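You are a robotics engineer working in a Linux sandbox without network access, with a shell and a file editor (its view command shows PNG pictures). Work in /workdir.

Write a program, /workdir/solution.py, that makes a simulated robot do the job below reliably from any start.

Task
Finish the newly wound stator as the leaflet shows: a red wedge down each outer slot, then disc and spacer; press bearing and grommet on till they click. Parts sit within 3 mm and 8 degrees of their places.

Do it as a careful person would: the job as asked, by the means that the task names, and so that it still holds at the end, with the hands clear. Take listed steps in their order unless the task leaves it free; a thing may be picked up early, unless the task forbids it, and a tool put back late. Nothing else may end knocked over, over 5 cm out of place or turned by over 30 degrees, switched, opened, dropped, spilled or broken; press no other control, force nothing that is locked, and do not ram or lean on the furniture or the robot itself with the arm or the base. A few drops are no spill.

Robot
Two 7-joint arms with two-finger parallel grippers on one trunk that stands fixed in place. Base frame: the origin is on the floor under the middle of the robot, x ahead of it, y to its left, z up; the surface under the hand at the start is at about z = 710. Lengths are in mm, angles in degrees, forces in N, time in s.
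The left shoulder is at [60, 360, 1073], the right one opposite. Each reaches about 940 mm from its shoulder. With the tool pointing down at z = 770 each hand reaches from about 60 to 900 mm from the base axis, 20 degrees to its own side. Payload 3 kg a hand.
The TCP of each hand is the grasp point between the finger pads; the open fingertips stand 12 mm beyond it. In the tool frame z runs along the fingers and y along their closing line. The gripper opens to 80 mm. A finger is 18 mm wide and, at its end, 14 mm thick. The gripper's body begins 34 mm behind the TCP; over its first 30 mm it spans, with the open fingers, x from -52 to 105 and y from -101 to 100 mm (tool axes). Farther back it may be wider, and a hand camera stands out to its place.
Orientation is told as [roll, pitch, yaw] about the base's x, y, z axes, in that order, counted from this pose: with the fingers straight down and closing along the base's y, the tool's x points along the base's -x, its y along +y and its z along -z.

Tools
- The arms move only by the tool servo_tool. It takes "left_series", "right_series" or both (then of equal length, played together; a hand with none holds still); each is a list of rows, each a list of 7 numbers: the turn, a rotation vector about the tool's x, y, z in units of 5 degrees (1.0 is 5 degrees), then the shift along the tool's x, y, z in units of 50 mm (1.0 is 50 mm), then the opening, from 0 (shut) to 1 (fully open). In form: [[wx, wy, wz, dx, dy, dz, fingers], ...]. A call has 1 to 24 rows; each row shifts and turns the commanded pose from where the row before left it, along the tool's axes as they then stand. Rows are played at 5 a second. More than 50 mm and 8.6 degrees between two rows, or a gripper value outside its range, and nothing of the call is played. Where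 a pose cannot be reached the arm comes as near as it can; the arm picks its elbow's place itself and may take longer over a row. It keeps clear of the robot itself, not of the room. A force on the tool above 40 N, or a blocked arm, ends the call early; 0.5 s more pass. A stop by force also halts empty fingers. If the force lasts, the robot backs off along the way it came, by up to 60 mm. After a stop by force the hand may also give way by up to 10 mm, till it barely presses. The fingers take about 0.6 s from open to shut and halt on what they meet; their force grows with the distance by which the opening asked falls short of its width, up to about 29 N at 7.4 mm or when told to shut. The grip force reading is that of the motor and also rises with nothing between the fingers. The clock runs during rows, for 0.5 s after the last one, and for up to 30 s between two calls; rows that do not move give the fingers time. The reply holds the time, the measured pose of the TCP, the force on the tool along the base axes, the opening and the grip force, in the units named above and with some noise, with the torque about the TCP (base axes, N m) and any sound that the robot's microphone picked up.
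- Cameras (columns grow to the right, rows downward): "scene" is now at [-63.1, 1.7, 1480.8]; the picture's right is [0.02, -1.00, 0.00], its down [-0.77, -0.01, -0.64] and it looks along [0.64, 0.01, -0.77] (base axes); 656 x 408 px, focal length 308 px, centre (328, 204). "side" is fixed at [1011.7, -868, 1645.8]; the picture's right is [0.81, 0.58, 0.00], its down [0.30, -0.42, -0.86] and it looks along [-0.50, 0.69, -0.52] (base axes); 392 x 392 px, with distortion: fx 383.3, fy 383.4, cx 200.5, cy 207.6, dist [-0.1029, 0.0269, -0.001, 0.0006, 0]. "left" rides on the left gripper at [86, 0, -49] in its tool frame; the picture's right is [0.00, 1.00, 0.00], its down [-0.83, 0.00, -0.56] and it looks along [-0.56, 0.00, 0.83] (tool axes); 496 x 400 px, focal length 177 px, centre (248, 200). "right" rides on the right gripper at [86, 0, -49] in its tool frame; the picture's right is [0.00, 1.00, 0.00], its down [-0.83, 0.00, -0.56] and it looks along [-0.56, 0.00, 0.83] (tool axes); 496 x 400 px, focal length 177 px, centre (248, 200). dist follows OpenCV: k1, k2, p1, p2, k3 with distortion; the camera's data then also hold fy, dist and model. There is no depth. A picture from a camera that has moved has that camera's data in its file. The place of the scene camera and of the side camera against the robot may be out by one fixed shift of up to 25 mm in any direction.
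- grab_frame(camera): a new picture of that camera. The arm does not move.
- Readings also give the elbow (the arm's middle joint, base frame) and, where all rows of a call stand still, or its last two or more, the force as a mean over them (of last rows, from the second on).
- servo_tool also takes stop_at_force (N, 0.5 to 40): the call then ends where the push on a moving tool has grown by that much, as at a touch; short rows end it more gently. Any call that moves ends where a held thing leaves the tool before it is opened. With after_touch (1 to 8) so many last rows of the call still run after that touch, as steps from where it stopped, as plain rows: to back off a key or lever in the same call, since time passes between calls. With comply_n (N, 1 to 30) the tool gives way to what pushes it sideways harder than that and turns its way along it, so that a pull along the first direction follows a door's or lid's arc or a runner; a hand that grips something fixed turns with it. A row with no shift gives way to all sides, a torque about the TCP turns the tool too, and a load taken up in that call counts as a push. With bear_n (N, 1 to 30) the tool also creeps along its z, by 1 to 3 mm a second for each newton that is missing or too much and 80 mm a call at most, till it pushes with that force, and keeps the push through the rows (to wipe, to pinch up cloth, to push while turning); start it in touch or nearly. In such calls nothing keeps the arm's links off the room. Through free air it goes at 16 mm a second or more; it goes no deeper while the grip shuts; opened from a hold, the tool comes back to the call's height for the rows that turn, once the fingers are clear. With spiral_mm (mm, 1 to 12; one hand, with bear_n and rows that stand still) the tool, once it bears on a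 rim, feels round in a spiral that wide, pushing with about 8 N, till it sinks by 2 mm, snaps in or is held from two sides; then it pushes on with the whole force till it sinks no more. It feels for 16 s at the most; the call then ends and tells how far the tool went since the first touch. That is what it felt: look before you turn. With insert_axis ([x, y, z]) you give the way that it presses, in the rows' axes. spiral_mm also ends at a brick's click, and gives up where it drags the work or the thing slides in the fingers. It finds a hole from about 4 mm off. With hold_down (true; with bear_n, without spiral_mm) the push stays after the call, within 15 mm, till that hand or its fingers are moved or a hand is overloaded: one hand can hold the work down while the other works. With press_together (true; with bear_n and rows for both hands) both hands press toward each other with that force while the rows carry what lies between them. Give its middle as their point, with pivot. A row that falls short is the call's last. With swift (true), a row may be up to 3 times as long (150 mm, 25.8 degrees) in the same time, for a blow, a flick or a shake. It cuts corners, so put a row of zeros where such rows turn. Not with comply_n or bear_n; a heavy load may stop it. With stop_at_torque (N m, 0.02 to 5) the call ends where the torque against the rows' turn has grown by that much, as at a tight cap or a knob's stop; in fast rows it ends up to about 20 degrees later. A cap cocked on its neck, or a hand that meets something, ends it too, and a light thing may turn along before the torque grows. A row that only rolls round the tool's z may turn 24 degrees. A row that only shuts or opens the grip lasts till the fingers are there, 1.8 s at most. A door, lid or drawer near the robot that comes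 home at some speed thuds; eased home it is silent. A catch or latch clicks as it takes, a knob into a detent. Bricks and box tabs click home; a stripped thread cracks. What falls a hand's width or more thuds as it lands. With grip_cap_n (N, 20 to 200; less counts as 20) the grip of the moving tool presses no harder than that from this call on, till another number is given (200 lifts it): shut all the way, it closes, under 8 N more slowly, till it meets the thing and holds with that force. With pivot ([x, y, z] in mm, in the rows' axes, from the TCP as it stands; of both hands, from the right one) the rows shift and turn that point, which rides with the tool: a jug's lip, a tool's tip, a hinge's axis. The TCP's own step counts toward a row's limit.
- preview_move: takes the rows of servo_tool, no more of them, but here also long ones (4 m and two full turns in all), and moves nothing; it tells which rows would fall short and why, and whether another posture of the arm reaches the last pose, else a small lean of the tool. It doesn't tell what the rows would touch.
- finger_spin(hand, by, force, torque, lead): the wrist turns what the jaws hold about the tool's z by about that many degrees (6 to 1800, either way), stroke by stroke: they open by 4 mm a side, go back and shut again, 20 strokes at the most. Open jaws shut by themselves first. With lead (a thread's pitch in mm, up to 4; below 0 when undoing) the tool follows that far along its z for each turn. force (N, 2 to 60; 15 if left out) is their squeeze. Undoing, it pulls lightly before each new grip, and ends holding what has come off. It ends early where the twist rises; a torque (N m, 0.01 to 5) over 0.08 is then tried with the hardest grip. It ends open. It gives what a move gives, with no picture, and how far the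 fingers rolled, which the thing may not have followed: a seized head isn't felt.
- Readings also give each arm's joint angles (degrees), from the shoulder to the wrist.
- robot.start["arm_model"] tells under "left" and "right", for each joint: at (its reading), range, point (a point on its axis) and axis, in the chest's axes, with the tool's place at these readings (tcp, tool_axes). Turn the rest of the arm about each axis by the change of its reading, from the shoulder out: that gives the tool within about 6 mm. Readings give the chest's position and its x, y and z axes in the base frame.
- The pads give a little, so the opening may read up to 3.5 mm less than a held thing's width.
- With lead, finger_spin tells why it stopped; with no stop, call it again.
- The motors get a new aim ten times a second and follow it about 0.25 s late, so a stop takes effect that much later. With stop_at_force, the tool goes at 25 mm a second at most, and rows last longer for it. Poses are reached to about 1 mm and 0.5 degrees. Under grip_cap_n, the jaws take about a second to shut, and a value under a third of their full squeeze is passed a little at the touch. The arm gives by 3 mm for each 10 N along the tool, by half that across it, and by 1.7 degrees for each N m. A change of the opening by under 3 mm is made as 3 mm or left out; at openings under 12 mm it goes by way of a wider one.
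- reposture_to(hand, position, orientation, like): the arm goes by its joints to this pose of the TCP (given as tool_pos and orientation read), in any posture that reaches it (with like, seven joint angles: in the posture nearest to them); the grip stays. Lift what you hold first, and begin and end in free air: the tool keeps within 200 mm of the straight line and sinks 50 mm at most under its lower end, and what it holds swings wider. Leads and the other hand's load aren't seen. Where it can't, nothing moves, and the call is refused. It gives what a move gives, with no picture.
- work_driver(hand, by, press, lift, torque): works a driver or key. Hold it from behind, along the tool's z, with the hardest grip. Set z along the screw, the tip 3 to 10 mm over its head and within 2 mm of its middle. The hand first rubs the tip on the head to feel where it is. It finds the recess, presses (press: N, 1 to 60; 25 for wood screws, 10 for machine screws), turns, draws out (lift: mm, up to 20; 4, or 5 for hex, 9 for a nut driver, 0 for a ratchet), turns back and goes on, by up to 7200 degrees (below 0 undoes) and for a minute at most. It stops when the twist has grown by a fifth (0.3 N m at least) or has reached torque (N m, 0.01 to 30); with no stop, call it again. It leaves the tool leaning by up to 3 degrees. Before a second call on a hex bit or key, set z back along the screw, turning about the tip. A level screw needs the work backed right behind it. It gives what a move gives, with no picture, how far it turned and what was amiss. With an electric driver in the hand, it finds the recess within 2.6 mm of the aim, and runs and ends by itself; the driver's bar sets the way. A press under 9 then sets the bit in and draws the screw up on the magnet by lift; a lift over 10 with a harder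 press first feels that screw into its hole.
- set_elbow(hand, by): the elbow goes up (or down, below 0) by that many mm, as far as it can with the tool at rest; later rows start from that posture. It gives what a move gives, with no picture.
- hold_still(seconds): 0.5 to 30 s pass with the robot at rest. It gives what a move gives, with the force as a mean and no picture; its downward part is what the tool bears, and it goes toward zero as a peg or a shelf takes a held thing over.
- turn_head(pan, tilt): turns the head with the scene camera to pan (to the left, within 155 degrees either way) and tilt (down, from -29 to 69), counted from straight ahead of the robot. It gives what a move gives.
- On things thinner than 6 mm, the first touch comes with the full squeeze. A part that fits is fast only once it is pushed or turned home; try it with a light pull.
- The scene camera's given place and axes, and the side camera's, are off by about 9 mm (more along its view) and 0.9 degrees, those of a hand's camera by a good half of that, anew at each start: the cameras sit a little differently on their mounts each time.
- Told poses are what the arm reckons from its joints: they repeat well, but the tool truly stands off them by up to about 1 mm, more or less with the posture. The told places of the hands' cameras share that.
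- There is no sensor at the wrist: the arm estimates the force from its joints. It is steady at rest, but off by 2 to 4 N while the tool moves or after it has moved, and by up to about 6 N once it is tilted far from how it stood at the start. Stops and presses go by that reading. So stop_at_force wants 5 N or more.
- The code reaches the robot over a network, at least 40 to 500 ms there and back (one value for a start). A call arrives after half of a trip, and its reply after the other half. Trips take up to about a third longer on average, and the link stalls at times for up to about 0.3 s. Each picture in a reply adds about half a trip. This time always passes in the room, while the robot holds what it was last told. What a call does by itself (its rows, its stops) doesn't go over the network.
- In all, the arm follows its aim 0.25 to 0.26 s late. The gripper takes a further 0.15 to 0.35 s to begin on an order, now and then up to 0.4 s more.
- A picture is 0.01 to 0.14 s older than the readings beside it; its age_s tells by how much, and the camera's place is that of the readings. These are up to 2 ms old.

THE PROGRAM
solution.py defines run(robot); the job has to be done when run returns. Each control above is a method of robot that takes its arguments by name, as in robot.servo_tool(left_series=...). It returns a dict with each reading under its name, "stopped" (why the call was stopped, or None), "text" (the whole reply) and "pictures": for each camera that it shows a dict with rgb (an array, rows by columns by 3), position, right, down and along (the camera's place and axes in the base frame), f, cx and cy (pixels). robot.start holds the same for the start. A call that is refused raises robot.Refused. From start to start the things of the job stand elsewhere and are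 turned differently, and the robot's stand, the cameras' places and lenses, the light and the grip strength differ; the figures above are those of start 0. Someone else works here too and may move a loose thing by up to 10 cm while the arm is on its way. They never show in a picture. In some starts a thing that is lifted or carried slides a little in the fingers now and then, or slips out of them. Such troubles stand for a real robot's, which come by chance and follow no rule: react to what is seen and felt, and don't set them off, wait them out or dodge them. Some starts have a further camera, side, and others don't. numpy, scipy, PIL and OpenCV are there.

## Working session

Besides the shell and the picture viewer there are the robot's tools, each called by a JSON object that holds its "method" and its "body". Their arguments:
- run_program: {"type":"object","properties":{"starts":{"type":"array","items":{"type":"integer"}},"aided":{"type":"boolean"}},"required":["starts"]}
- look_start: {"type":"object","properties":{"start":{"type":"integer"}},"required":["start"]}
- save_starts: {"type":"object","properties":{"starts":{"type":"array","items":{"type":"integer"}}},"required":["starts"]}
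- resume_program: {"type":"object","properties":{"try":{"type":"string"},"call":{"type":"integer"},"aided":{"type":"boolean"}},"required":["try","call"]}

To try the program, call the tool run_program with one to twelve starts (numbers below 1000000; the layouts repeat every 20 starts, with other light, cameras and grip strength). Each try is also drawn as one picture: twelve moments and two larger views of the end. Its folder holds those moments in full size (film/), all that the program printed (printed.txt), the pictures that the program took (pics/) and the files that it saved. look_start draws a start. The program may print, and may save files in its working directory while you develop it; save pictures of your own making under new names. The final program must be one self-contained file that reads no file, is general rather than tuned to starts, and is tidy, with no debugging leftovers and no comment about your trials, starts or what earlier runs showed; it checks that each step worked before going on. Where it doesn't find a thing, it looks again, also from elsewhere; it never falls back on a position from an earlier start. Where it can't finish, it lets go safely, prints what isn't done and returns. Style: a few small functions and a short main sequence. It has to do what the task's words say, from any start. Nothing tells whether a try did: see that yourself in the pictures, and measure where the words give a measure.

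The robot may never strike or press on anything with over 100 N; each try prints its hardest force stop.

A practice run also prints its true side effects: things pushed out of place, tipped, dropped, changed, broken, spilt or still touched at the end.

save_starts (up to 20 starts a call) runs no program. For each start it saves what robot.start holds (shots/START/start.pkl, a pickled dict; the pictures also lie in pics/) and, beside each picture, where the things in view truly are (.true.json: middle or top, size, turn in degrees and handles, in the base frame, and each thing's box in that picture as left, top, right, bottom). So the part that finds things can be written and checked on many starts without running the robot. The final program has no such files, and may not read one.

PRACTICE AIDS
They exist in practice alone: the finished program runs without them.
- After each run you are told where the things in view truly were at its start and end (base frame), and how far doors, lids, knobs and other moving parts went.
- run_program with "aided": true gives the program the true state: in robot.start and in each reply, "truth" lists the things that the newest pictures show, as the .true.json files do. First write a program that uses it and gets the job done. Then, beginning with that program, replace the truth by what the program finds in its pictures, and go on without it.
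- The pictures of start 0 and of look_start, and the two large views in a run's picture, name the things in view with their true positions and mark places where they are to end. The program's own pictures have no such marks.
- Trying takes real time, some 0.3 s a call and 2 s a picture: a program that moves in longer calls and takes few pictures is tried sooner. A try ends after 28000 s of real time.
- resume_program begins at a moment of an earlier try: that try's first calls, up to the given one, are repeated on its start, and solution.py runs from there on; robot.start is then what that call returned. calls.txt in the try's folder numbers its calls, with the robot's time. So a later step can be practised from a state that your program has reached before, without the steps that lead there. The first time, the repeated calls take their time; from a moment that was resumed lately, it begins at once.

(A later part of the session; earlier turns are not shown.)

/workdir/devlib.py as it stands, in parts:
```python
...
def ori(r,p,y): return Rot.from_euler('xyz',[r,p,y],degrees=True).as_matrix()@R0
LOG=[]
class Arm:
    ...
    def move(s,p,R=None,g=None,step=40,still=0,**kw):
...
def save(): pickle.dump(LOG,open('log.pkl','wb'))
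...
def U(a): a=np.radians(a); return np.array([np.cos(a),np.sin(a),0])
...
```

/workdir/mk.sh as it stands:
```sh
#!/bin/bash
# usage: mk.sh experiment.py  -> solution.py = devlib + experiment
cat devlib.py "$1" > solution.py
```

View /tmp/m.png

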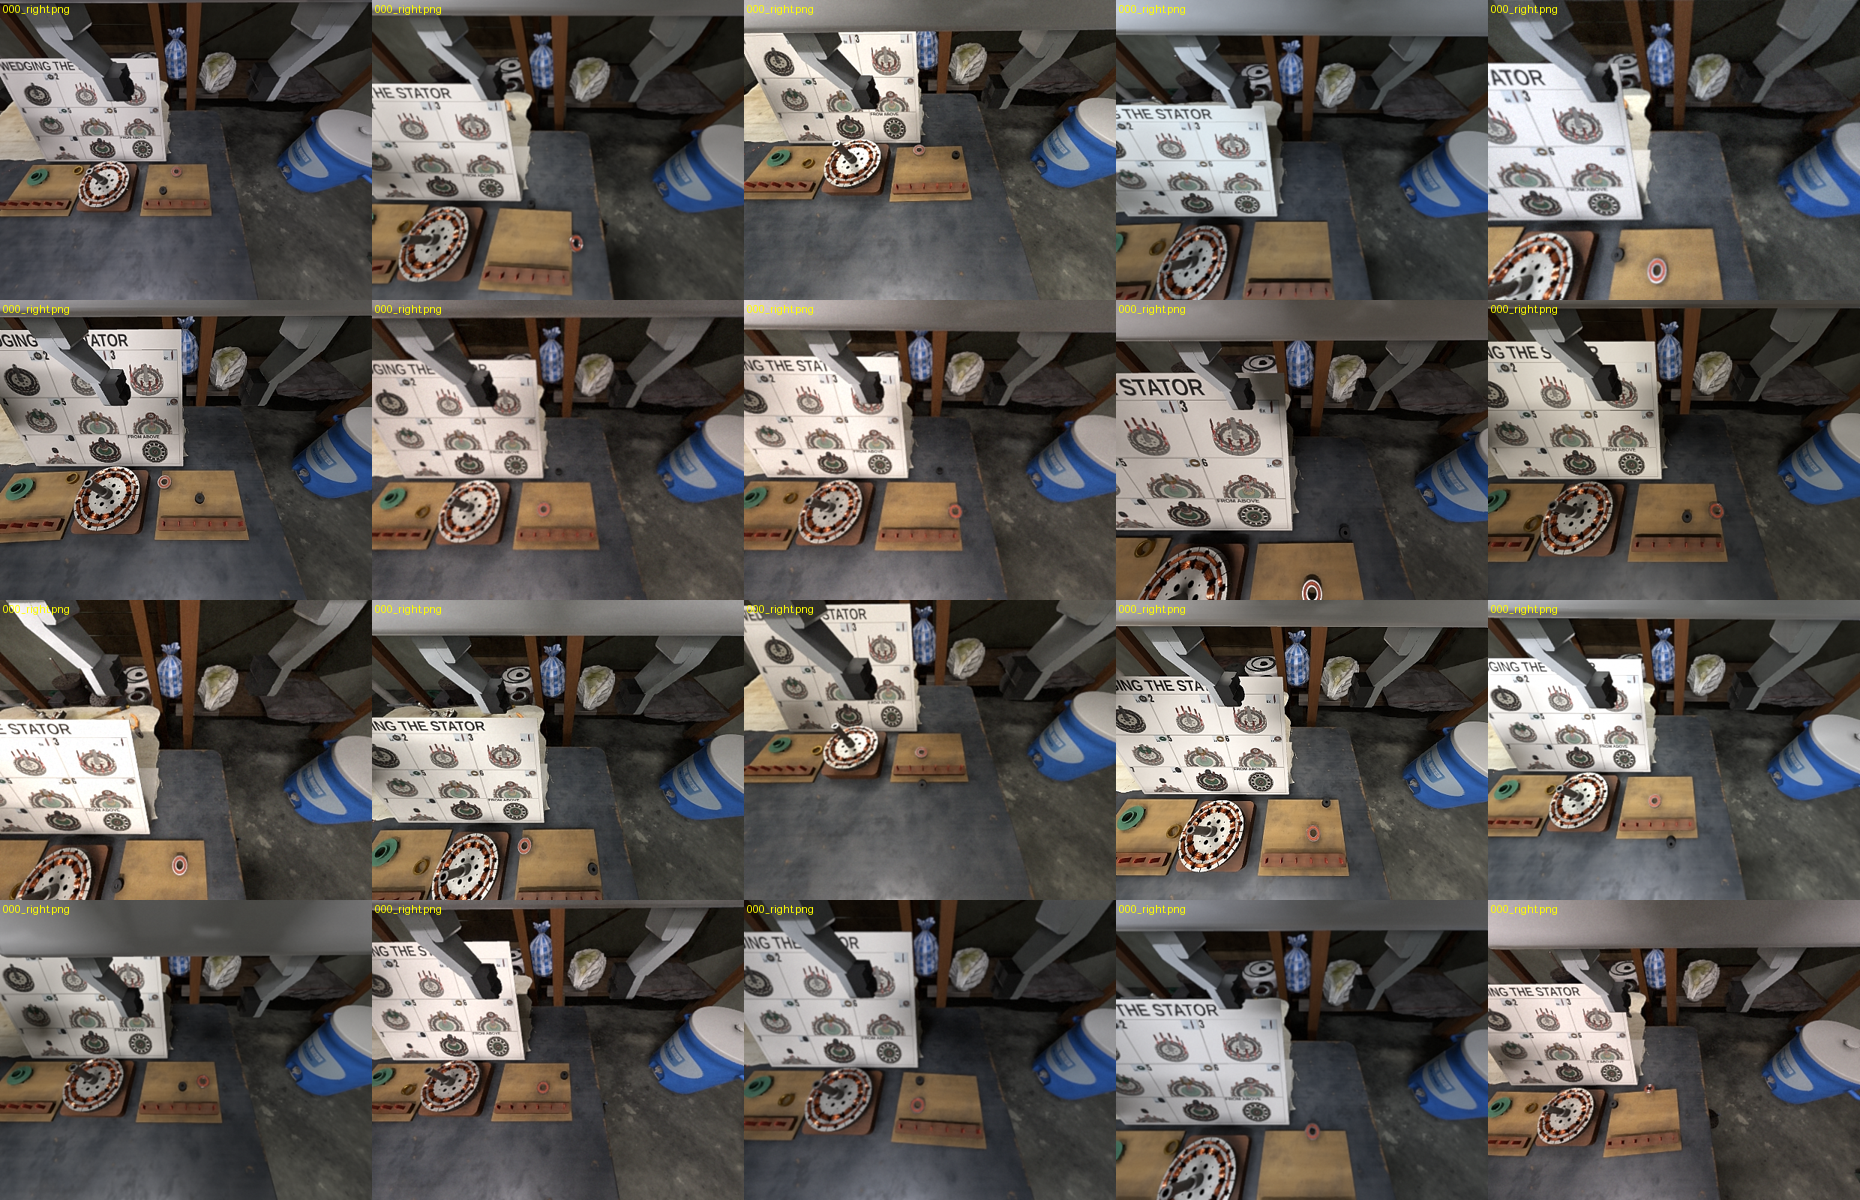

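```bash
cd /workdir && cat > exp/e11.py <<'EOF'
def run(robot):
    T={}
    def note(r):
        for t in r.get('truth',[]):
            if 'red wedge' not in t['name']: T[t['name']]=np.array(t['centre'])
    def shot(A,tag):
        note(A.shot()); LOG[-1]['tag']=tag
    note(robot.start)
    Lh,Rh=Arm(robot,'left'),Arm(robot,'right'); Lh.quiet=Rh.quiet=True
    Lh.move([450,380,1000],ori(0,0,0))
    Rh.move([500,0,960],ori(0,0,0)); shot(Rh,'over')
    S=T['newly wound stator']*[1,1,0]
    for A,sg,parts in ((Rh,-1,('orange sealed bearing','black grommet')),(Lh,1,('green insulating disc','brass spacer'))):
        for yaw,pitch,fw,z in ((0,0,15,885),(-70,0,15,865),(-70,30,50,875),(70,30,50,875),(70,0,15,865),(0,-15,-15,890)):
            A.move(S+fw*U(yaw)+z*Z,ori(0,pitch,yaw)); shot(A,'cal')
        for dy in (150,250):
            A.move(S+[10,sg*dy,880],ori(0,0,0)); shot(A,'board')
        for k in (0,3):
            A.move(S+[-52,sg*(120+32*k),830],ori(0,0,0),g=.25); A.move(S+[-52,sg*(120+32*k),782],ori(0,0,0)); shot(A,'wedge'); A.move(A.p+50*Z)
        for n in parts:
            if n not in T: print('no',n); continue
            p=T[n]*[1,1,0]
            A.move([*A.p[:2],870],g=.8)
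            A.move(p+[-10,0,870],ori(0,0,0))
            A.move(p+[-10,0,812],ori(0,0,0)); shot(A,n)
            A.move(p+[-10,sg*45,812],ori(0,0,-sg*20)); shot(A,n)
        A.move([*A.p[:2],900]); A.move([450,sg*380,1000],ori(0,0,0))
    save()
EOF
./mk.sh exp/e11.py
```

```text
(no output)
```

{"method": "run_program", "body": {"starts": [1,2,3,4,6,7,8,9,12,14,18,19], "aided": true}}

```text
start 1: the program ran to its end; ended at 83 s after 79 calls; force stops 0; side effects: none; picture: runs/013_start1/film.png
truly, at the start (base frame, mm): long red wedge middle [456.0, -18.0, 735.0], turned -92.0 degrees; long red wedge middle [455.0, -50.0, 735.0], turned -92.0 degrees; long red wedge middle [454.0, -82.0, 735.0], turned -92.0 degrees; long red wedge middle [452.0, -114.0, 735.0], turned -92.0 degrees; long red wedge middle [451.0, -146.0, 735.0], turned -92.0 degrees; long red wedge middle [463.0, 220.0, 735.0], turned -90.0 degrees; long red wedge middle [450.0, -178.0, 735.0], turned -92.0 degrees; green insulating disc middle [547.0, 345.0, 731.0], turned -90.0 degrees; brass spacer middle [541.0, 226.0, 723.0], turned -179.0 degrees; orange sealed bearing middle [511.0, -209.0, 721.0], turned 121.0 degrees; black grommet middle [597.0, -90.0, 721.0], turned -69.0 degrees; wedge and disc board middle [515.0, 300.0, 720.0], turned -90.0 degrees; newly wound stator middle [515.0, 100.0, 781.0], turned -90.0 degrees; wedge and bearing board middle [505.0, -100.0, 720.0], turned -92.0 degrees; wedging block middle [515.0, 100.0, 730.0], turned -90.0 degrees; stator leaflet middle [706.0, 152.0, 844.0], turned -90.0 degrees
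truly, at the end (base frame, mm): long red wedge middle [463.0, 380.0, 735.0], turned -90.0 degrees; long red wedge middle [456.0, -18.0, 735.0], turned -92.0 degrees; long red wedge middle [463.0, 348.0, 735.0], turned -90.0 degrees; long red wedge middle [455.0, -50.0, 735.0], turned -92.0 degrees; long red wedge middle [463.0, 316.0, 735.0], turned -90.0 degrees; long red wedge middle [454.0, -82.0, 735.0], turned -92.0 degrees; long red wedge middle [463.0, 284.0, 735.0], turned -90.0 degrees; long red wedge middle [452.0, -114.0, 735.0], turned -92.0 degrees; long red wedge middle [463.0, 252.0, 735.0], turned -90.0 degrees; long red wedge middle [451.0, -146.0, 735.0], turned -92.0 degrees; long red wedge middle [463.0, 220.0, 735.0], turned -90.0 degrees; long red wedge middle [450.0, -178.0, 735.0], turned -92.0 degrees; green insulating disc middle [547.0, 345.0, 731.0], turned -90.0 degrees; brass spacer middle [541.0, 226.0, 723.0], turned -179.0 degrees; orange sealed bearing middle [511.0, -209.0, 721.0], turned 121.0 degrees; black grommet middle [597.0, -90.0, 721.0], turned -69.0 degrees
truly, parts that move: red side cutters handle turns from 0 (shut) to 38 (open) degrees: -0 at the start, -0 to -0 on the way, -0 at the end

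start 2: the program ran to its end; ended at 75 s after 79 calls; force stops 0; side effects: none; picture: runs/013_start2/film.png
truly, at the start (base frame, mm): long red wedge middle [508.0, -111.0, 735.0], turned -89.0 degrees; long red wedge middle [513.0, 248.0, 735.0], turned -90.0 degrees; long red wedge middle [509.0, -143.0, 735.0], turned -89.0 degrees; long red wedge middle [513.0, 216.0, 735.0], turned -90.0 degrees; long red wedge middle [509.0, -175.0, 735.0], turned -89.0 degrees; long red wedge middle [513.0, 184.0, 735.0], turned -90.0 degrees; long red wedge middle [513.0, 152.0, 735.0], turned -90.0 degrees; long red wedge middle [513.0, 120.0, 735.0], turned -90.0 degrees; green insulating disc middle [597.0, 245.0, 731.0], turned -90.0 degrees; brass spacer middle [581.0, 154.0, 723.0], turned 45.0 degrees; orange sealed bearing middle [623.0, -157.0, 723.0], turned -79.0 degrees; black grommet middle [606.0, -263.0, 725.0], turned -143.0 degrees; wedge and bearing board middle [562.0, -189.0, 720.0], turned -89.0 degrees; newly wound stator middle [565.0, 0.0, 781.0], turned -90.0 degrees; wedge and disc board middle [565.0, 200.0, 720.0], turned -90.0 degrees; wedging block middle [565.0, 0.0, 730.0], turned -90.0 degrees
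truly, at the end (base frame, mm): long red wedge middle [513.0, 280.0, 735.0], turned -90.0 degrees; long red wedge middle [508.0, -111.0, 735.0], turned -89.0 degrees; long red wedge middle [513.0, 248.0, 735.0], turned -90.0 degrees; long red wedge middle [509.0, -143.0, 735.0], turned -89.0 degrees; long red wedge middle [513.0, 216.0, 735.0], turned -90.0 degrees; long red wedge middle [509.0, -175.0, 735.0], turned -89.0 degrees; long red wedge middle [513.0, 184.0, 735.0], turned -90.0 degrees; long red wedge middle [510.0, -207.0, 735.0], turned -89.0 degrees; long red wedge middle [513.0, 152.0, 735.0], turned -90.0 degrees; long red wedge middle [513.0, 120.0, 735.0], turned -90.0 degrees; green insulating disc middle [597.0, 245.0, 731.0], turned -90.0 degrees; brass spacer middle [581.0, 154.0, 723.0], turned 45.0 degrees; orange sealed bearing middle [623.0, -157.0, 723.0], turned -79.0 degrees; black grommet middle [606.0, -263.0, 725.0], turned -143.0 degrees; wedge and disc board middle [565.0, 200.0, 720.0], turned -90.0 degrees; wedge and bearing board middle [562.0, -189.0, 720.0], turned -89.0 degrees
truly, parts that move: red side cutters handle turns from 0 (shut) to 38 (open) degrees: -0 at the start, -0 to -0 on the way, -0 at the end

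start 3: the program ran to its end; ended at 94 s after 79 calls; force stops 0; side effects: none; picture: runs/013_start3/film.png
truly, at the start (base frame, mm): long red wedge middle [463.0, -20.0, 735.0], turned -90.0 degrees; long red wedge middle [463.0, -52.0, 735.0], turned -90.0 degrees; long red wedge middle [463.0, -84.0, 735.0], turned -90.0 degrees; long red wedge middle [463.0, -116.0, 735.0], turned -90.0 degrees; long red wedge middle [458.0, 251.0, 735.0], turned -88.0 degrees; long red wedge middle [463.0, -148.0, 735.0], turned -90.0 degrees; long red wedge middle [459.0, 219.0, 735.0], turned -88.0 degrees; long red wedge middle [463.0, -180.0, 735.0], turned -90.0 degrees; green insulating disc middle [539.0, 347.0, 731.0], turned -88.0 degrees; brass spacer middle [537.0, 229.0, 723.0], turned -3.0 degrees; orange sealed bearing middle [423.0, -192.0, 720.0], turned -174.0 degrees; black grommet middle [423.0, -135.0, 721.0], turned -76.0 degrees; wedge and disc board middle [509.0, 301.0, 720.0], turned -88.0 degrees; wedge and bearing board middle [515.0, -100.0, 720.0], turned -90.0 degrees; newly wound stator middle [515.0, 100.0, 781.0], turned -90.0 degrees; stator leaflet middle [706.0, 152.0, 844.0], turned -90.0 degrees
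truly, at the end (base frame, mm): long red wedge middle [454.0, 379.0, 735.0], turned -88.0 degrees; long red wedge middle [463.0, -20.0, 735.0], turned -90.0 degrees; long red wedge middle [455.0, 347.0, 735.0], turned -88.0 degrees; long red wedge middle [463.0, -52.0, 735.0], turned -90.0 degrees; long red wedge middle [456.0, 315.0, 735.0], turned -88.0 degrees; long red wedge middle [463.0, -84.0, 735.0], turned -90.0 degrees; long red wedge middle [457.0, 283.0, 735.0], turned -88.0 degrees; long red wedge middle [463.0, -116.0, 735.0], turned -90.0 degrees; long red wedge middle [458.0, 251.0, 735.0], turned -88.0 degrees; long red wedge middle [463.0, -148.0, 735.0], turned -90.0 degrees; long red wedge middle [459.0, 219.0, 735.0], turned -88.0 degrees; long red wedge middle [463.0, -180.0, 735.0], turned -90.0 degrees; green insulating disc middle [539.0, 347.0, 731.0], turned -88.0 degrees; brass spacer middle [537.0, 229.0, 723.0], turned -3.0 degrees; orange sealed bearing middle [423.0, -192.0, 720.0], turned -174.0 degrees; black grommet middle [423.0, -135.0, 721.0], turned -76.0 degrees

start 4: the program ran to its end; ended at 105 s after 79 calls; force stops 0; side effects: none; picture: runs/013_start4/film.png
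truly, at the start (base frame, mm): long red wedge middle [463.0, 152.0, 735.0], turned -90.0 degrees; long red wedge middle [463.0, 120.0, 735.0], turned -90.0 degrees; green insulating disc middle [547.0, 245.0, 731.0], turned -90.0 degrees; brass spacer middle [500.0, 106.0, 723.0], turned 25.0 degrees; orange sealed bearing middle [524.0, -199.0, 723.0], turned 122.0 degrees; black grommet middle [546.0, -121.0, 725.0], turned 148.0 degrees; wedge and bearing board middle [509.0, -216.0, 720.0], turned -90.0 degrees; stator leaflet middle [706.0, 52.0, 844.0], turned -90.0 degrees; newly wound stator middle [515.0, 0.0, 781.0], turned -90.0 degrees; wedging block middle [515.0, 0.0, 730.0], turned -90.0 degrees; wedge and disc board middle [515.0, 200.0, 720.0], turned -90.0 degrees; copper wire middle [630.0, 483.0, 718.0]
truly, at the end (base frame, mm): long red wedge middle [463.0, 280.0, 735.0], turned -90.0 degrees; long red wedge middle [456.0, -137.0, 735.0], turned -90.0 degrees; long red wedge middle [463.0, 248.0, 735.0], turned -90.0 degrees; long red wedge middle [457.0, -169.0, 735.0], turned -90.0 degrees; long red wedge middle [463.0, 216.0, 735.0], turned -90.0 degrees; long red wedge middle [457.0, -200.0, 735.0], turned -90.0 degrees; long red wedge middle [463.0, 184.0, 735.0], turned -90.0 degrees; long red wedge middle [457.0, -233.0, 735.0], turned -90.0 degrees; long red wedge middle [463.0, 152.0, 735.0], turned -90.0 degrees; long red wedge middle [457.0, -264.0, 735.0], turned -90.0 degrees; long red wedge middle [463.0, 120.0, 735.0], turned -90.0 degrees; green insulating disc middle [547.0, 245.0, 731.0], turned -90.0 degrees; brass spacer middle [500.0, 106.0, 723.0], turned 25.0 degrees; orange sealed bearing middle [524.0, -199.0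, 723.0], turned 122.0 degrees; black grommet middle [546.0, -121.0, 725.0], turned 148.0 degrees; wedge and bearing board middle [509.0, -216.0, 720.0], turned -90.0 degrees
truly, parts that move: red side cutters handle turns from 0 (shut) to 38 (open) degrees: -0 at the start, -0 to -0 on the way, -0 at the end

start 6: the program ran to its end; ended at 107 s after 79 calls; force stops 0; side effects: none; picture: runs/013_start6/film.png
truly, at the start (base frame, mm): long red wedge middle [513.0, -170.0, 735.0], turned -90.0 degrees; long red wedge middle [513.0, 166.0, 735.0], turned -90.0 degrees; long red wedge middle [513.0, 134.0, 735.0], turned -90.0 degrees; long red wedge middle [513.0, 102.0, 735.0], turned -90.0 degrees; long red wedge middle [513.0, 70.0, 735.0], turned -90.0 degrees; green insulating disc middle [597.0, 195.0, 731.0], turned -90.0 degrees; brass spacer middle [563.0, 97.0, 723.0], turned 82.0 degrees; orange sealed bearing middle [569.0, -217.0, 723.0], turned -131.0 degrees; black grommet middle [680.0, -257.0, 717.0], turned 45.0 degrees; wedge and bearing board middle [565.0, -250.0, 720.0], turned -90.0 degrees; newly wound stator middle [565.0, -50.0, 781.0], turned -90.0 degrees; wedging block middle [565.0, -50.0, 730.0], turned -90.0 degrees; stator leaflet middle [756.0, 2.0, 844.0], turned -90.0 degrees; wedge and disc board middle [565.0, 150.0, 720.0], turned -90.0 degrees; copper wire middle [680.0, 433.0, 718.0]
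truly, at the end (base frame, mm): long red wedge middle [513.0, 230.0, 735.0], turned -90.0 degrees; long red wedge middle [513.0, -170.0, 735.0], turned -90.0 degrees; long red wedge middle [513.0, 198.0, 735.0], turned -90.0 degrees; long red wedge middle [513.0, -202.0, 735.0], turned -90.0 degrees; long red wedge middle [513.0, 166.0, 735.0], turned -90.0 degrees; long red wedge middle [513.0, -234.0, 735.0], turned -90.0 degrees; long red wedge middle [513.0, 134.0, 735.0], turned -90.0 degrees; long red wedge middle [513.0, 102.0, 735.0], turned -90.0 degrees; long red wedge middle [513.0, 70.0, 735.0], turned -90.0 degrees; green insulating disc middle [597.0, 195.0, 731.0], turned -90.0 degrees; brass spacer middle [563.0, 97.0, 723.0], turned 82.0 degrees; orange sealed bearing middle [569.0, -217.0, 723.0], turned -131.0 degrees; black grommet middle [680.0, -257.0, 717.0], turned 45.0 degrees; wedge and bearing board middle [565.0, -250.0, 720.0], turned -90.0 degrees; copper wire middle [680.0, 433.0, 718.0]; wedge and disc board middle [565.0, 150.0, 720.0], turned -90.0 degrees
truly, parts that move: red side cutters handle turns from 0 (shut) to 38 (open) degrees: -0 at the start, -0 to -0 on the way, -0 at the end

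start 7: the program ran to its end; ended at 88 s after 79 calls; force stops 0; side effects: none; picture: runs/013_start7/film.png
truly, at the start (base frame, mm): long red wedge middle [463.0, 330.0, 735.0], turned -90.0 degrees; long red wedge middle [463.0, -70.0, 735.0], turned -90.0 degrees; long red wedge middle [463.0, 266.0, 735.0], turned -90.0 degrees; long red wedge middle [463.0, 234.0, 735.0], turned -90.0 degrees; long red wedge middle [463.0, 202.0, 735.0], turned -90.0 degrees; long red wedge middle [463.0, 170.0, 735.0], turned -90.0 degrees; green insulating disc middle [547.0, 295.0, 731.0], turned -90.0 degrees; brass spacer middle [547.0, 200.0, 723.0], turned -90.0 degrees; orange sealed bearing middle [516.0, -240.0, 723.0], turned 161.0 degrees; black grommet middle [632.0, -205.0, 717.0], turned -135.0 degrees; stator leaflet middle [706.0, 102.0, 844.0], turned -90.0 degrees; wedge and disc board middle [515.0, 250.0, 720.0], turned -90.0 degrees; wedge and bearing board middle [515.0, -150.0, 720.0], turned -90.0 degrees; newly wound stator middle [515.0, 50.0, 781.0], turned -90.0 degrees; copper wire middle [630.0, 533.0, 718.0]; wedging block middle [515.0, 50.0, 730.0], turned -90.0 degrees
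truly, at the end (base frame, mm): long red wedge middle [463.0, 330.0, 735.0], turned -90.0 degrees; long red wedge middle [463.0, -70.0, 735.0], turned -90.0 degrees; long red wedge middle [463.0, 298.0, 735.0], turned -90.0 degrees; long red wedge middle [463.0, -102.0, 735.0], turned -90.0 degrees; long red wedge middle [463.0, 266.0, 735.0], turned -90.0 degrees; long red wedge middle [463.0, -134.0, 735.0], turned -90.0 degrees; long red wedge middle [463.0, 234.0, 735.0], turned -90.0 degrees; long red wedge middle [463.0, -166.0, 735.0], turned -90.0 degrees; long red wedge middle [463.0, 202.0, 735.0], turned -90.0 degrees; long red wedge middle [463.0, -198.0, 735.0], turned -90.0 degrees; long red wedge middle [463.0, 170.0, 735.0], turned -90.0 degrees; long red wedge middle [463.0, -230.0, 735.0], turned -90.0 degrees; green insulating disc middle [547.0, 295.0, 731.0], turned -90.0 degrees; brass spacer middle [547.0, 200.0, 723.0], turned -90.0 degrees; orange sealed bearing middle [516.0, -240.0, 723.0], turned 161.0 degrees; black grommet middle [632.0, -205.0, 717.0], turned -135.0 degrees
truly, parts that move: red side cutters handle turns from 0 (shut) to 38 (open) degrees: -0 at the start, -0 to -0 on the way, -0 at the end

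start 8: the program ran to its end; ended at 89 s after 79 calls; force stops 0; side effects: none; picture: runs/013_start8/film.png
truly, at the start (base frame, mm): long red wedge middle [454.0, -59.0, 735.0], turned -89.0 degrees; long red wedge middle [454.0, -91.0, 735.0], turned -89.0 degrees; long red wedge middle [455.0, -123.0, 735.0], turned -89.0 degrees; long red wedge middle [455.0, -155.0, 735.0], turned -89.0 degrees; long red wedge middle [455.0, -187.0, 735.0], turned -89.0 degrees; long red wedge middle [456.0, -219.0, 735.0], turned -89.0 degrees; green insulating disc middle [547.0, 295.0, 731.0], turned -90.0 degrees; brass spacer middle [577.0, 188.0, 723.0], turned -29.0 degrees; orange sealed bearing middle [516.0, -147.0, 723.0], turned -152.0 degrees; black grommet middle [605.0, -222.0, 717.0], turned 148.0 degrees; stator leaflet middle [706.0, 102.0, 844.0], turned -90.0 degrees; wedge and bearing board middle [507.0, -138.0, 720.0], turned -89.0 degrees; newly wound stator middle [515.0, 50.0, 781.0], turned -90.0 degrees; wedging block middle [515.0, 50.0, 730.0], turned -90.0 degrees; wedge and disc board middle [515.0, 250.0, 720.0], turned -90.0 degrees; red side cutters middle [931.0, 108.0, 719.0], turned 45.0 degrees
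truly, at the end (base frame, mm): long red wedge middle [454.0, -59.0, 735.0], turned -89.0 degrees; long red wedge middle [463.0, 298.0, 735.0], turned -90.0 degrees; long red wedge middle [454.0, -91.0, 735.0], turned -89.0 degrees; long red wedge middle [463.0, 266.0, 735.0], turned -90.0 degrees; long red wedge middle [455.0, -123.0, 735.0], turned -89.0 degrees; long red wedge middle [463.0, 234.0, 735.0], turned -90.0 degrees; long red wedge middle [455.0, -155.0, 735.0], turned -89.0 degrees; long red wedge middle [463.0, 202.0, 735.0], turned -90.0 degrees; long red wedge middle [455.0, -187.0, 735.0], turned -89.0 degrees; long red wedge middle [463.0, 170.0, 735.0], turned -90.0 degrees; long red wedge middle [456.0, -219.0, 735.0], turned -89.0 degrees; green insulating disc middle [547.0, 295.0, 731.0], turned -90.0 degrees; brass spacer middle [577.0, 188.0, 723.0], turned -29.0 degrees; orange sealed bearing middle [516.0, -147.0, 723.0], turned -152.0 degrees; black grommet middle [605.0, -222.0, 717.0], turned 148.0 degrees; wedge and disc board middle [515.0, 250.0, 720.0], turned -90.0 degrees
truly, parts that move: red side cutters handle turns from 0 (shut) to 38 (open) degrees: -0 at the start, -0 to -0 on the way, -0 at the end

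start 9: the program ran to its end; ended at 75 s after 79 calls; force stops 0; side effects: none; picture: runs/013_start9/film.png
truly, at the start (base frame, mm): long red wedge middle [463.0, -120.0, 735.0], turned -90.0 degrees; long red wedge middle [463.0, -152.0, 735.0], turned -90.0 degrees; long red wedge middle [463.0, -184.0, 735.0], turned -90.0 degrees; long red wedge middle [463.0, -216.0, 735.0], turned -90.0 degrees; long red wedge middle [463.0, 152.0, 735.0], turned -90.0 degrees; long red wedge middle [463.0, 120.0, 735.0], turned -90.0 degrees; long red wedge middle [463.0, -280.0, 735.0], turned -90.0 degrees; green insulating disc middle [547.0, 245.0, 731.0], turned -90.0 degrees; brass spacer middle [500.0, 122.0, 723.0], turned 178.0 degrees; orange sealed bearing middle [527.0, -291.0, 723.0], turned -96.0 degrees; black grommet middle [514.0, -222.0, 725.0], turned -108.0 degrees; wedge and bearing board middle [515.0, -200.0, 720.0], turned -90.0 degrees; newly wound stator middle [515.0, 0.0, 781.0], turned -90.0 degrees; wedge and disc board middle [515.0, 200.0, 720.0], turned -90.0 degrees; wedging block middle [515.0, 0.0, 730.0], turned -90.0 degrees; stator leaflet middle [706.0, 52.0, 844.0], turned -90.0 degrees
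truly, at the end (base frame, mm): long red wedge middle [463.0, 280.0, 735.0], turned -90.0 degrees; long red wedge middle [463.0, -120.0, 735.0], turned -90.0 degrees; long red wedge middle [463.0, 248.0, 735.0], turned -90.0 degrees; long red wedge middle [463.0, -152.0, 735.0], turned -90.0 degrees; long red wedge middle [463.0, 216.0, 735.0], turned -90.0 degrees; long red wedge middle [463.0, -184.0, 735.0], turned -90.0 degrees; long red wedge middle [463.0, 184.0, 735.0], turned -90.0 degrees; long red wedge middle [463.0, -216.0, 735.0], turned -90.0 degrees; long red wedge middle [463.0, 152.0, 735.0], turned -90.0 degrees; long red wedge middle [463.0, -248.0, 735.0], turned -90.0 degrees; long red wedge middle [463.0, 120.0, 735.0], turned -90.0 degrees; green insulating disc middle [547.0, 245.0, 731.0], turned -90.0 degrees; brass spacer middle [500.0, 122.0, 723.0], turned 178.0 degrees; orange sealed bearing middle [527.0, -291.0, 723.0], turned -96.0 degrees; black grommet middle [514.0, -222.0, 725.0], turned -108.0 degrees; wedge and disc board middle [515.0, 200.0, 720.0], turned -90.0 degrees
truly, parts that move: red side cutters handle turns from 0 (shut) to 38 (open) degrees: -0 at the start, -0 to -0 on the way, -0 at the end

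start 12: the program ran to its end; ended at 87 s after 79 calls; force stops 0; side effects: none; picture: runs/013_start12/film.png
truly, at the start (base frame, mm): long red wedge middle [563.0, -170.0, 735.0], turned -90.0 degrees; long red wedge middle [563.0, 198.0, 735.0], turned -90.0 degrees; long red wedge middle [563.0, -202.0, 735.0], turned -90.0 degrees; long red wedge middle [563.0, 166.0, 735.0], turned -90.0 degrees; long red wedge middle [563.0, -234.0, 735.0], turned -90.0 degrees; long red wedge middle [563.0, 134.0, 735.0], turned -90.0 degrees; long red wedge middle [563.0, -266.0, 735.0], turned -90.0 degrees; long red wedge middle [563.0, 102.0, 735.0], turned -90.0 degrees; long red wedge middle [563.0, -298.0, 735.0], turned -90.0 degrees; long red wedge middle [563.0, 70.0, 735.0], turned -90.0 degrees; long red wedge middle [563.0, -330.0, 735.0], turned -90.0 degrees; green insulating disc middle [647.0, 195.0, 731.0], turned -90.0 degrees; brass spacer middle [627.0, 75.0, 723.0], turned 78.0 degrees; orange sealed bearing middle [618.0, -228.0, 723.0], turned 16.0 degrees; black grommet middle [527.0, -233.0, 722.0], turned 157.0 degrees; wedge and bearing board middle [615.0, -250.0, 720.0], turned -90.0 degrees
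truly, at the end (base frame, mm): long red wedge middle [563.0, 230.0, 735.0], turned -90.0 degrees; long red wedge middle [563.0, -170.0, 735.0], turned -90.0 degrees; long red wedge middle [563.0, 198.0, 735.0], turned -90.0 degrees; long red wedge middle [563.0, -202.0, 735.0], turned -90.0 degrees; long red wedge middle [563.0, 166.0, 735.0], turned -90.0 degrees; long red wedge middle [563.0, 134.0, 735.0], turned -90.0 degrees; long red wedge middle [563.0, 102.0, 735.0], turned -90.0 degrees; long red wedge middle [563.0, 70.0, 735.0], turned -90.0 degrees; green insulating disc middle [647.0, 195.0, 731.0], turned -90.0 degrees; brass spacer middle [627.0, 75.0, 723.0], turned 78.0 degrees; orange sealed bearing middle [618.0, -228.0, 723.0], turned 16.0 degrees; black grommet middle [527.0, -233.0, 722.0], turned 157.0 degrees; wedge and bearing board middle [615.0, -250.0, 720.0], turned -90.0 degrees; wedge and disc board middle [615.0, 150.0, 720.0], turned -90.0 degrees; copper wire middle [730.0, 433.0, 718.0]; newly wound stator middle [615.0, -50.0, 781.0], turned -90.0 degrees

start 14: the program crashed; ended at 3 s after 3 calls; force stops 0; side effects: none; picture: runs/013_start14/film.png
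truly, at the start (base frame, mm): long red wedge middle [509.0, -63.0, 735.0], turned -89.0 degrees; long red wedge middle [509.0, -95.0, 735.0], turned -89.0 degrees; long red wedge middle [513.0, 266.0, 735.0], turned -90.0 degrees; long red wedge middle [510.0, -127.0, 735.0], turned -89.0 degrees; long red wedge middle [513.0, 234.0, 735.0], turned -90.0 degrees; long red wedge middle [510.0, -159.0, 735.0], turned -89.0 degrees; long red wedge middle [513.0, 202.0, 735.0], turned -90.0 degrees; long red wedge middle [510.0, -191.0, 735.0], turned -89.0 degrees; long red wedge middle [513.0, 170.0, 735.0], turned -90.0 degrees; long red wedge middle [511.0, -223.0, 735.0], turned -89.0 degrees; green insulating disc middle [597.0, 295.0, 731.0], turned -90.0 degrees; brass spacer middle [598.0, 170.0, 723.0], turned -78.0 degrees; orange sealed bearing middle [568.0, -131.0, 723.0], turned -8.0 degrees; black grommet middle [475.0, -177.0, 722.0], turned -158.0 degrees; wedge and disc board middle [565.0, 250.0, 720.0], turned -90.0 degrees; wedge and bearing board middle [562.0, -142.0, 720.0], turned -89.0 degrees
truly, at the end (base frame, mm): long red wedge middle [513.0, 330.0, 735.0], turned -90.0 degrees; long red wedge middle [509.0, -63.0, 735.0], turned -89.0 degrees; long red wedge middle [513.0, 298.0, 735.0], turned -90.0 degrees; long red wedge middle [509.0, -95.0, 735.0], turned -89.0 degrees; long red wedge middle [513.0, 266.0, 735.0], turned -90.0 degrees; long red wedge middle [510.0, -127.0, 735.0], turned -89.0 degrees; long red wedge middle [513.0, 234.0, 735.0], turned -90.0 degrees; long red wedge middle [510.0, -159.0, 735.0], turned -89.0 degrees; long red wedge middle [513.0, 202.0, 735.0], turned -90.0 degrees; long red wedge middle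 [510.0, -191.0, 735.0], turned -89.0 degrees; long red wedge middle [513.0, 170.0, 735.0], turned -90.0 degrees; long red wedge middle [511.0, -223.0, 735.0], turned -89.0 degrees; green insulating disc middle [597.0, 295.0, 731.0], turned -90.0 degrees; brass spacer middle [598.0, 170.0, 723.0], turned -78.0 degrees; orange sealed bearing middle [568.0, -131.0, 723.0], turned -8.0 degrees; black grommet middle [475.0, -177.0, 722.0], turned -158.0 degrees
Traceback (most recent call last):
  File "solution.py", line 79, in run
    S=T['newly wound stator']*[1,1,0]
      ~^^^^^^^^^^^^^^^^^^^^^^
KeyError: 'newly wound stator'

start 18: the program ran to its end; ended at 80 s after 79 calls; force stops 0; side effects: none; picture: runs/013_start18/film.png
truly, at the start (base frame, mm): long red wedge middle [463.0, -70.0, 735.0], turned -90.0 degrees; long red wedge middle [463.0, -102.0, 735.0], turned -90.0 degrees; long red wedge middle [463.0, -134.0, 735.0], turned -90.0 degrees; long red wedge middle [463.0, -166.0, 735.0], turned -90.0 degrees; long red wedge middle [463.0, -198.0, 735.0], turned -90.0 degrees; green insulating disc middle [547.0, 295.0, 731.0], turned -90.0 degrees; brass spacer middle [563.0, 160.0, 723.0], turned 140.0 degrees; orange sealed bearing middle [594.0, -167.0, 723.0], turned -83.0 degrees; black grommet middle [424.0, -65.0, 721.0], turned -163.0 degrees; wedge and disc board middle [515.0, 250.0, 720.0], turned -90.0 degrees; stator leaflet middle [706.0, 102.0, 844.0], turned -90.0 degrees; wedge and bearing board middle [515.0, -150.0, 720.0], turned -90.0 degrees; newly wound stator middle [515.0, 50.0, 781.0], turned -90.0 degrees; wedging block middle [515.0, 50.0, 730.0], turned -90.0 degrees
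truly, at the end (base frame, mm): long red wedge middle [463.0, -70.0, 735.0], turned -90.0 degrees; long red wedge middle [463.0, 298.0, 735.0], turned -90.0 degrees; long red wedge middle [463.0, -102.0, 735.0], turned -90.0 degrees; long red wedge middle [463.0, 266.0, 735.0], turned -90.0 degrees; long red wedge middle [463.0, -134.0, 735.0], turned -90.0 degrees; long red wedge middle [463.0, 234.0, 735.0], turned -90.0 degrees; long red wedge middle [463.0, -166.0, 735.0], turned -90.0 degrees; long red wedge middle [463.0, 202.0, 735.0], turned -90.0 degrees; long red wedge middle [463.0, -198.0, 735.0], turned -90.0 degrees; long red wedge middle [463.0, 170.0, 735.0], turned -90.0 degrees; long red wedge middle [463.0, -230.0, 735.0], turned -90.0 degrees; green insulating disc middle [547.0, 295.0, 731.0], turned -90.0 degrees; brass spacer middle [563.0, 160.0, 723.0], turned 140.0 degrees; orange sealed bearing middle [594.0, -167.0, 723.0], turned -83.0 degrees; black grommet middle [424.0, -65.0, 721.0], turned -163.0 degrees; wedge and disc board middle [515.0, 250.0, 720.0], turned -90.0 degrees

start 19: the program ran to its end; ended at 110 s after 79 calls; force stops 0; side effects: none; picture: runs/013_start19/film.png
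truly, at the start (base frame, mm): long red wedge middle [500.0, -119.0, 735.0], turned -86.0 degrees; long red wedge middle [502.0, -151.0, 735.0], turned -86.0 degrees; long red wedge middle [504.0, -183.0, 735.0], turned -86.0 degrees; long red wedge middle [503.0, 181.0, 735.0], turned -91.0 degrees; long red wedge middle [507.0, -214.0, 735.0], turned -86.0 degrees; long red wedge middle [502.0, 149.0, 735.0], turned -91.0 degrees; long red wedge middle [509.0, -246.0, 735.0], turned -86.0 degrees; long red wedge middle [502.0, 117.0, 735.0], turned -91.0 degrees; long red wedge middle [511.0, -278.0, 735.0], turned -86.0 degrees; green insulating disc middle [589.0, 240.0, 731.0], turned -91.0 degrees; brass spacer middle [586.0, 145.0, 723.0], turned -91.0 degrees; orange sealed bearing middle [641.0, -202.0, 722.0], turned 161.0 degrees; black grommet middle [596.0, -100.0, 725.0], turned 2.0 degrees; wedge and disc board middle [556.0, 195.0, 720.0], turned -91.0 degrees; newly wound stator middle [565.0, 0.0, 781.0], turned -90.0 degrees; stator leaflet middle [756.0, 52.0, 844.0], turned -90.0 degrees
truly, at the end (base frame, mm): long red wedge middle [505.0, 277.0, 735.0], turned -91.0 degrees; long red wedge middle [500.0, -119.0, 735.0], turned -86.0 degrees; long red wedge middle [505.0, 245.0, 735.0], turned -91.0 degrees; long red wedge middle [502.0, -151.0, 735.0], turned -86.0 degrees; long red wedge middle [504.0, 213.0, 735.0], turned -91.0 degrees; long red wedge middle [504.0, -183.0, 735.0], turned -86.0 degrees; long red wedge middle [503.0, 181.0, 735.0], turned -91.0 degrees; long red wedge middle [507.0, -214.0, 735.0], turned -86.0 degrees; long red wedge middle [502.0, 149.0, 735.0], turned -91.0 degrees; long red wedge middle [509.0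, -246.0, 735.0], turned -86.0 degrees; long red wedge middle [502.0, 117.0, 735.0], turned -91.0 degrees; long red wedge middle [511.0, -278.0, 735.0], turned -86.0 degrees; green insulating disc middle [589.0, 240.0, 731.0], turned -91.0 degrees; brass spacer middle [586.0, 145.0, 723.0], turned -91.0 degrees; orange sealed bearing middle [641.0, -202.0, 722.0], turned 161.0 degrees; black grommet middle [596.0, -100.0, 725.0], turned 2.0 degrees
```

```bash
ls /workdir/runs
```

```text
002_start6
003_start0
004_start0
005_start0
006_start0
007_start0
008_start0
009_start0
010_start0
011_start0
012_start0
013_start1
013_start12
013_start14
013_start18
013_start19
013_start2
013_start3
013_start4
013_start6
013_start7
013_start8
013_start9
```

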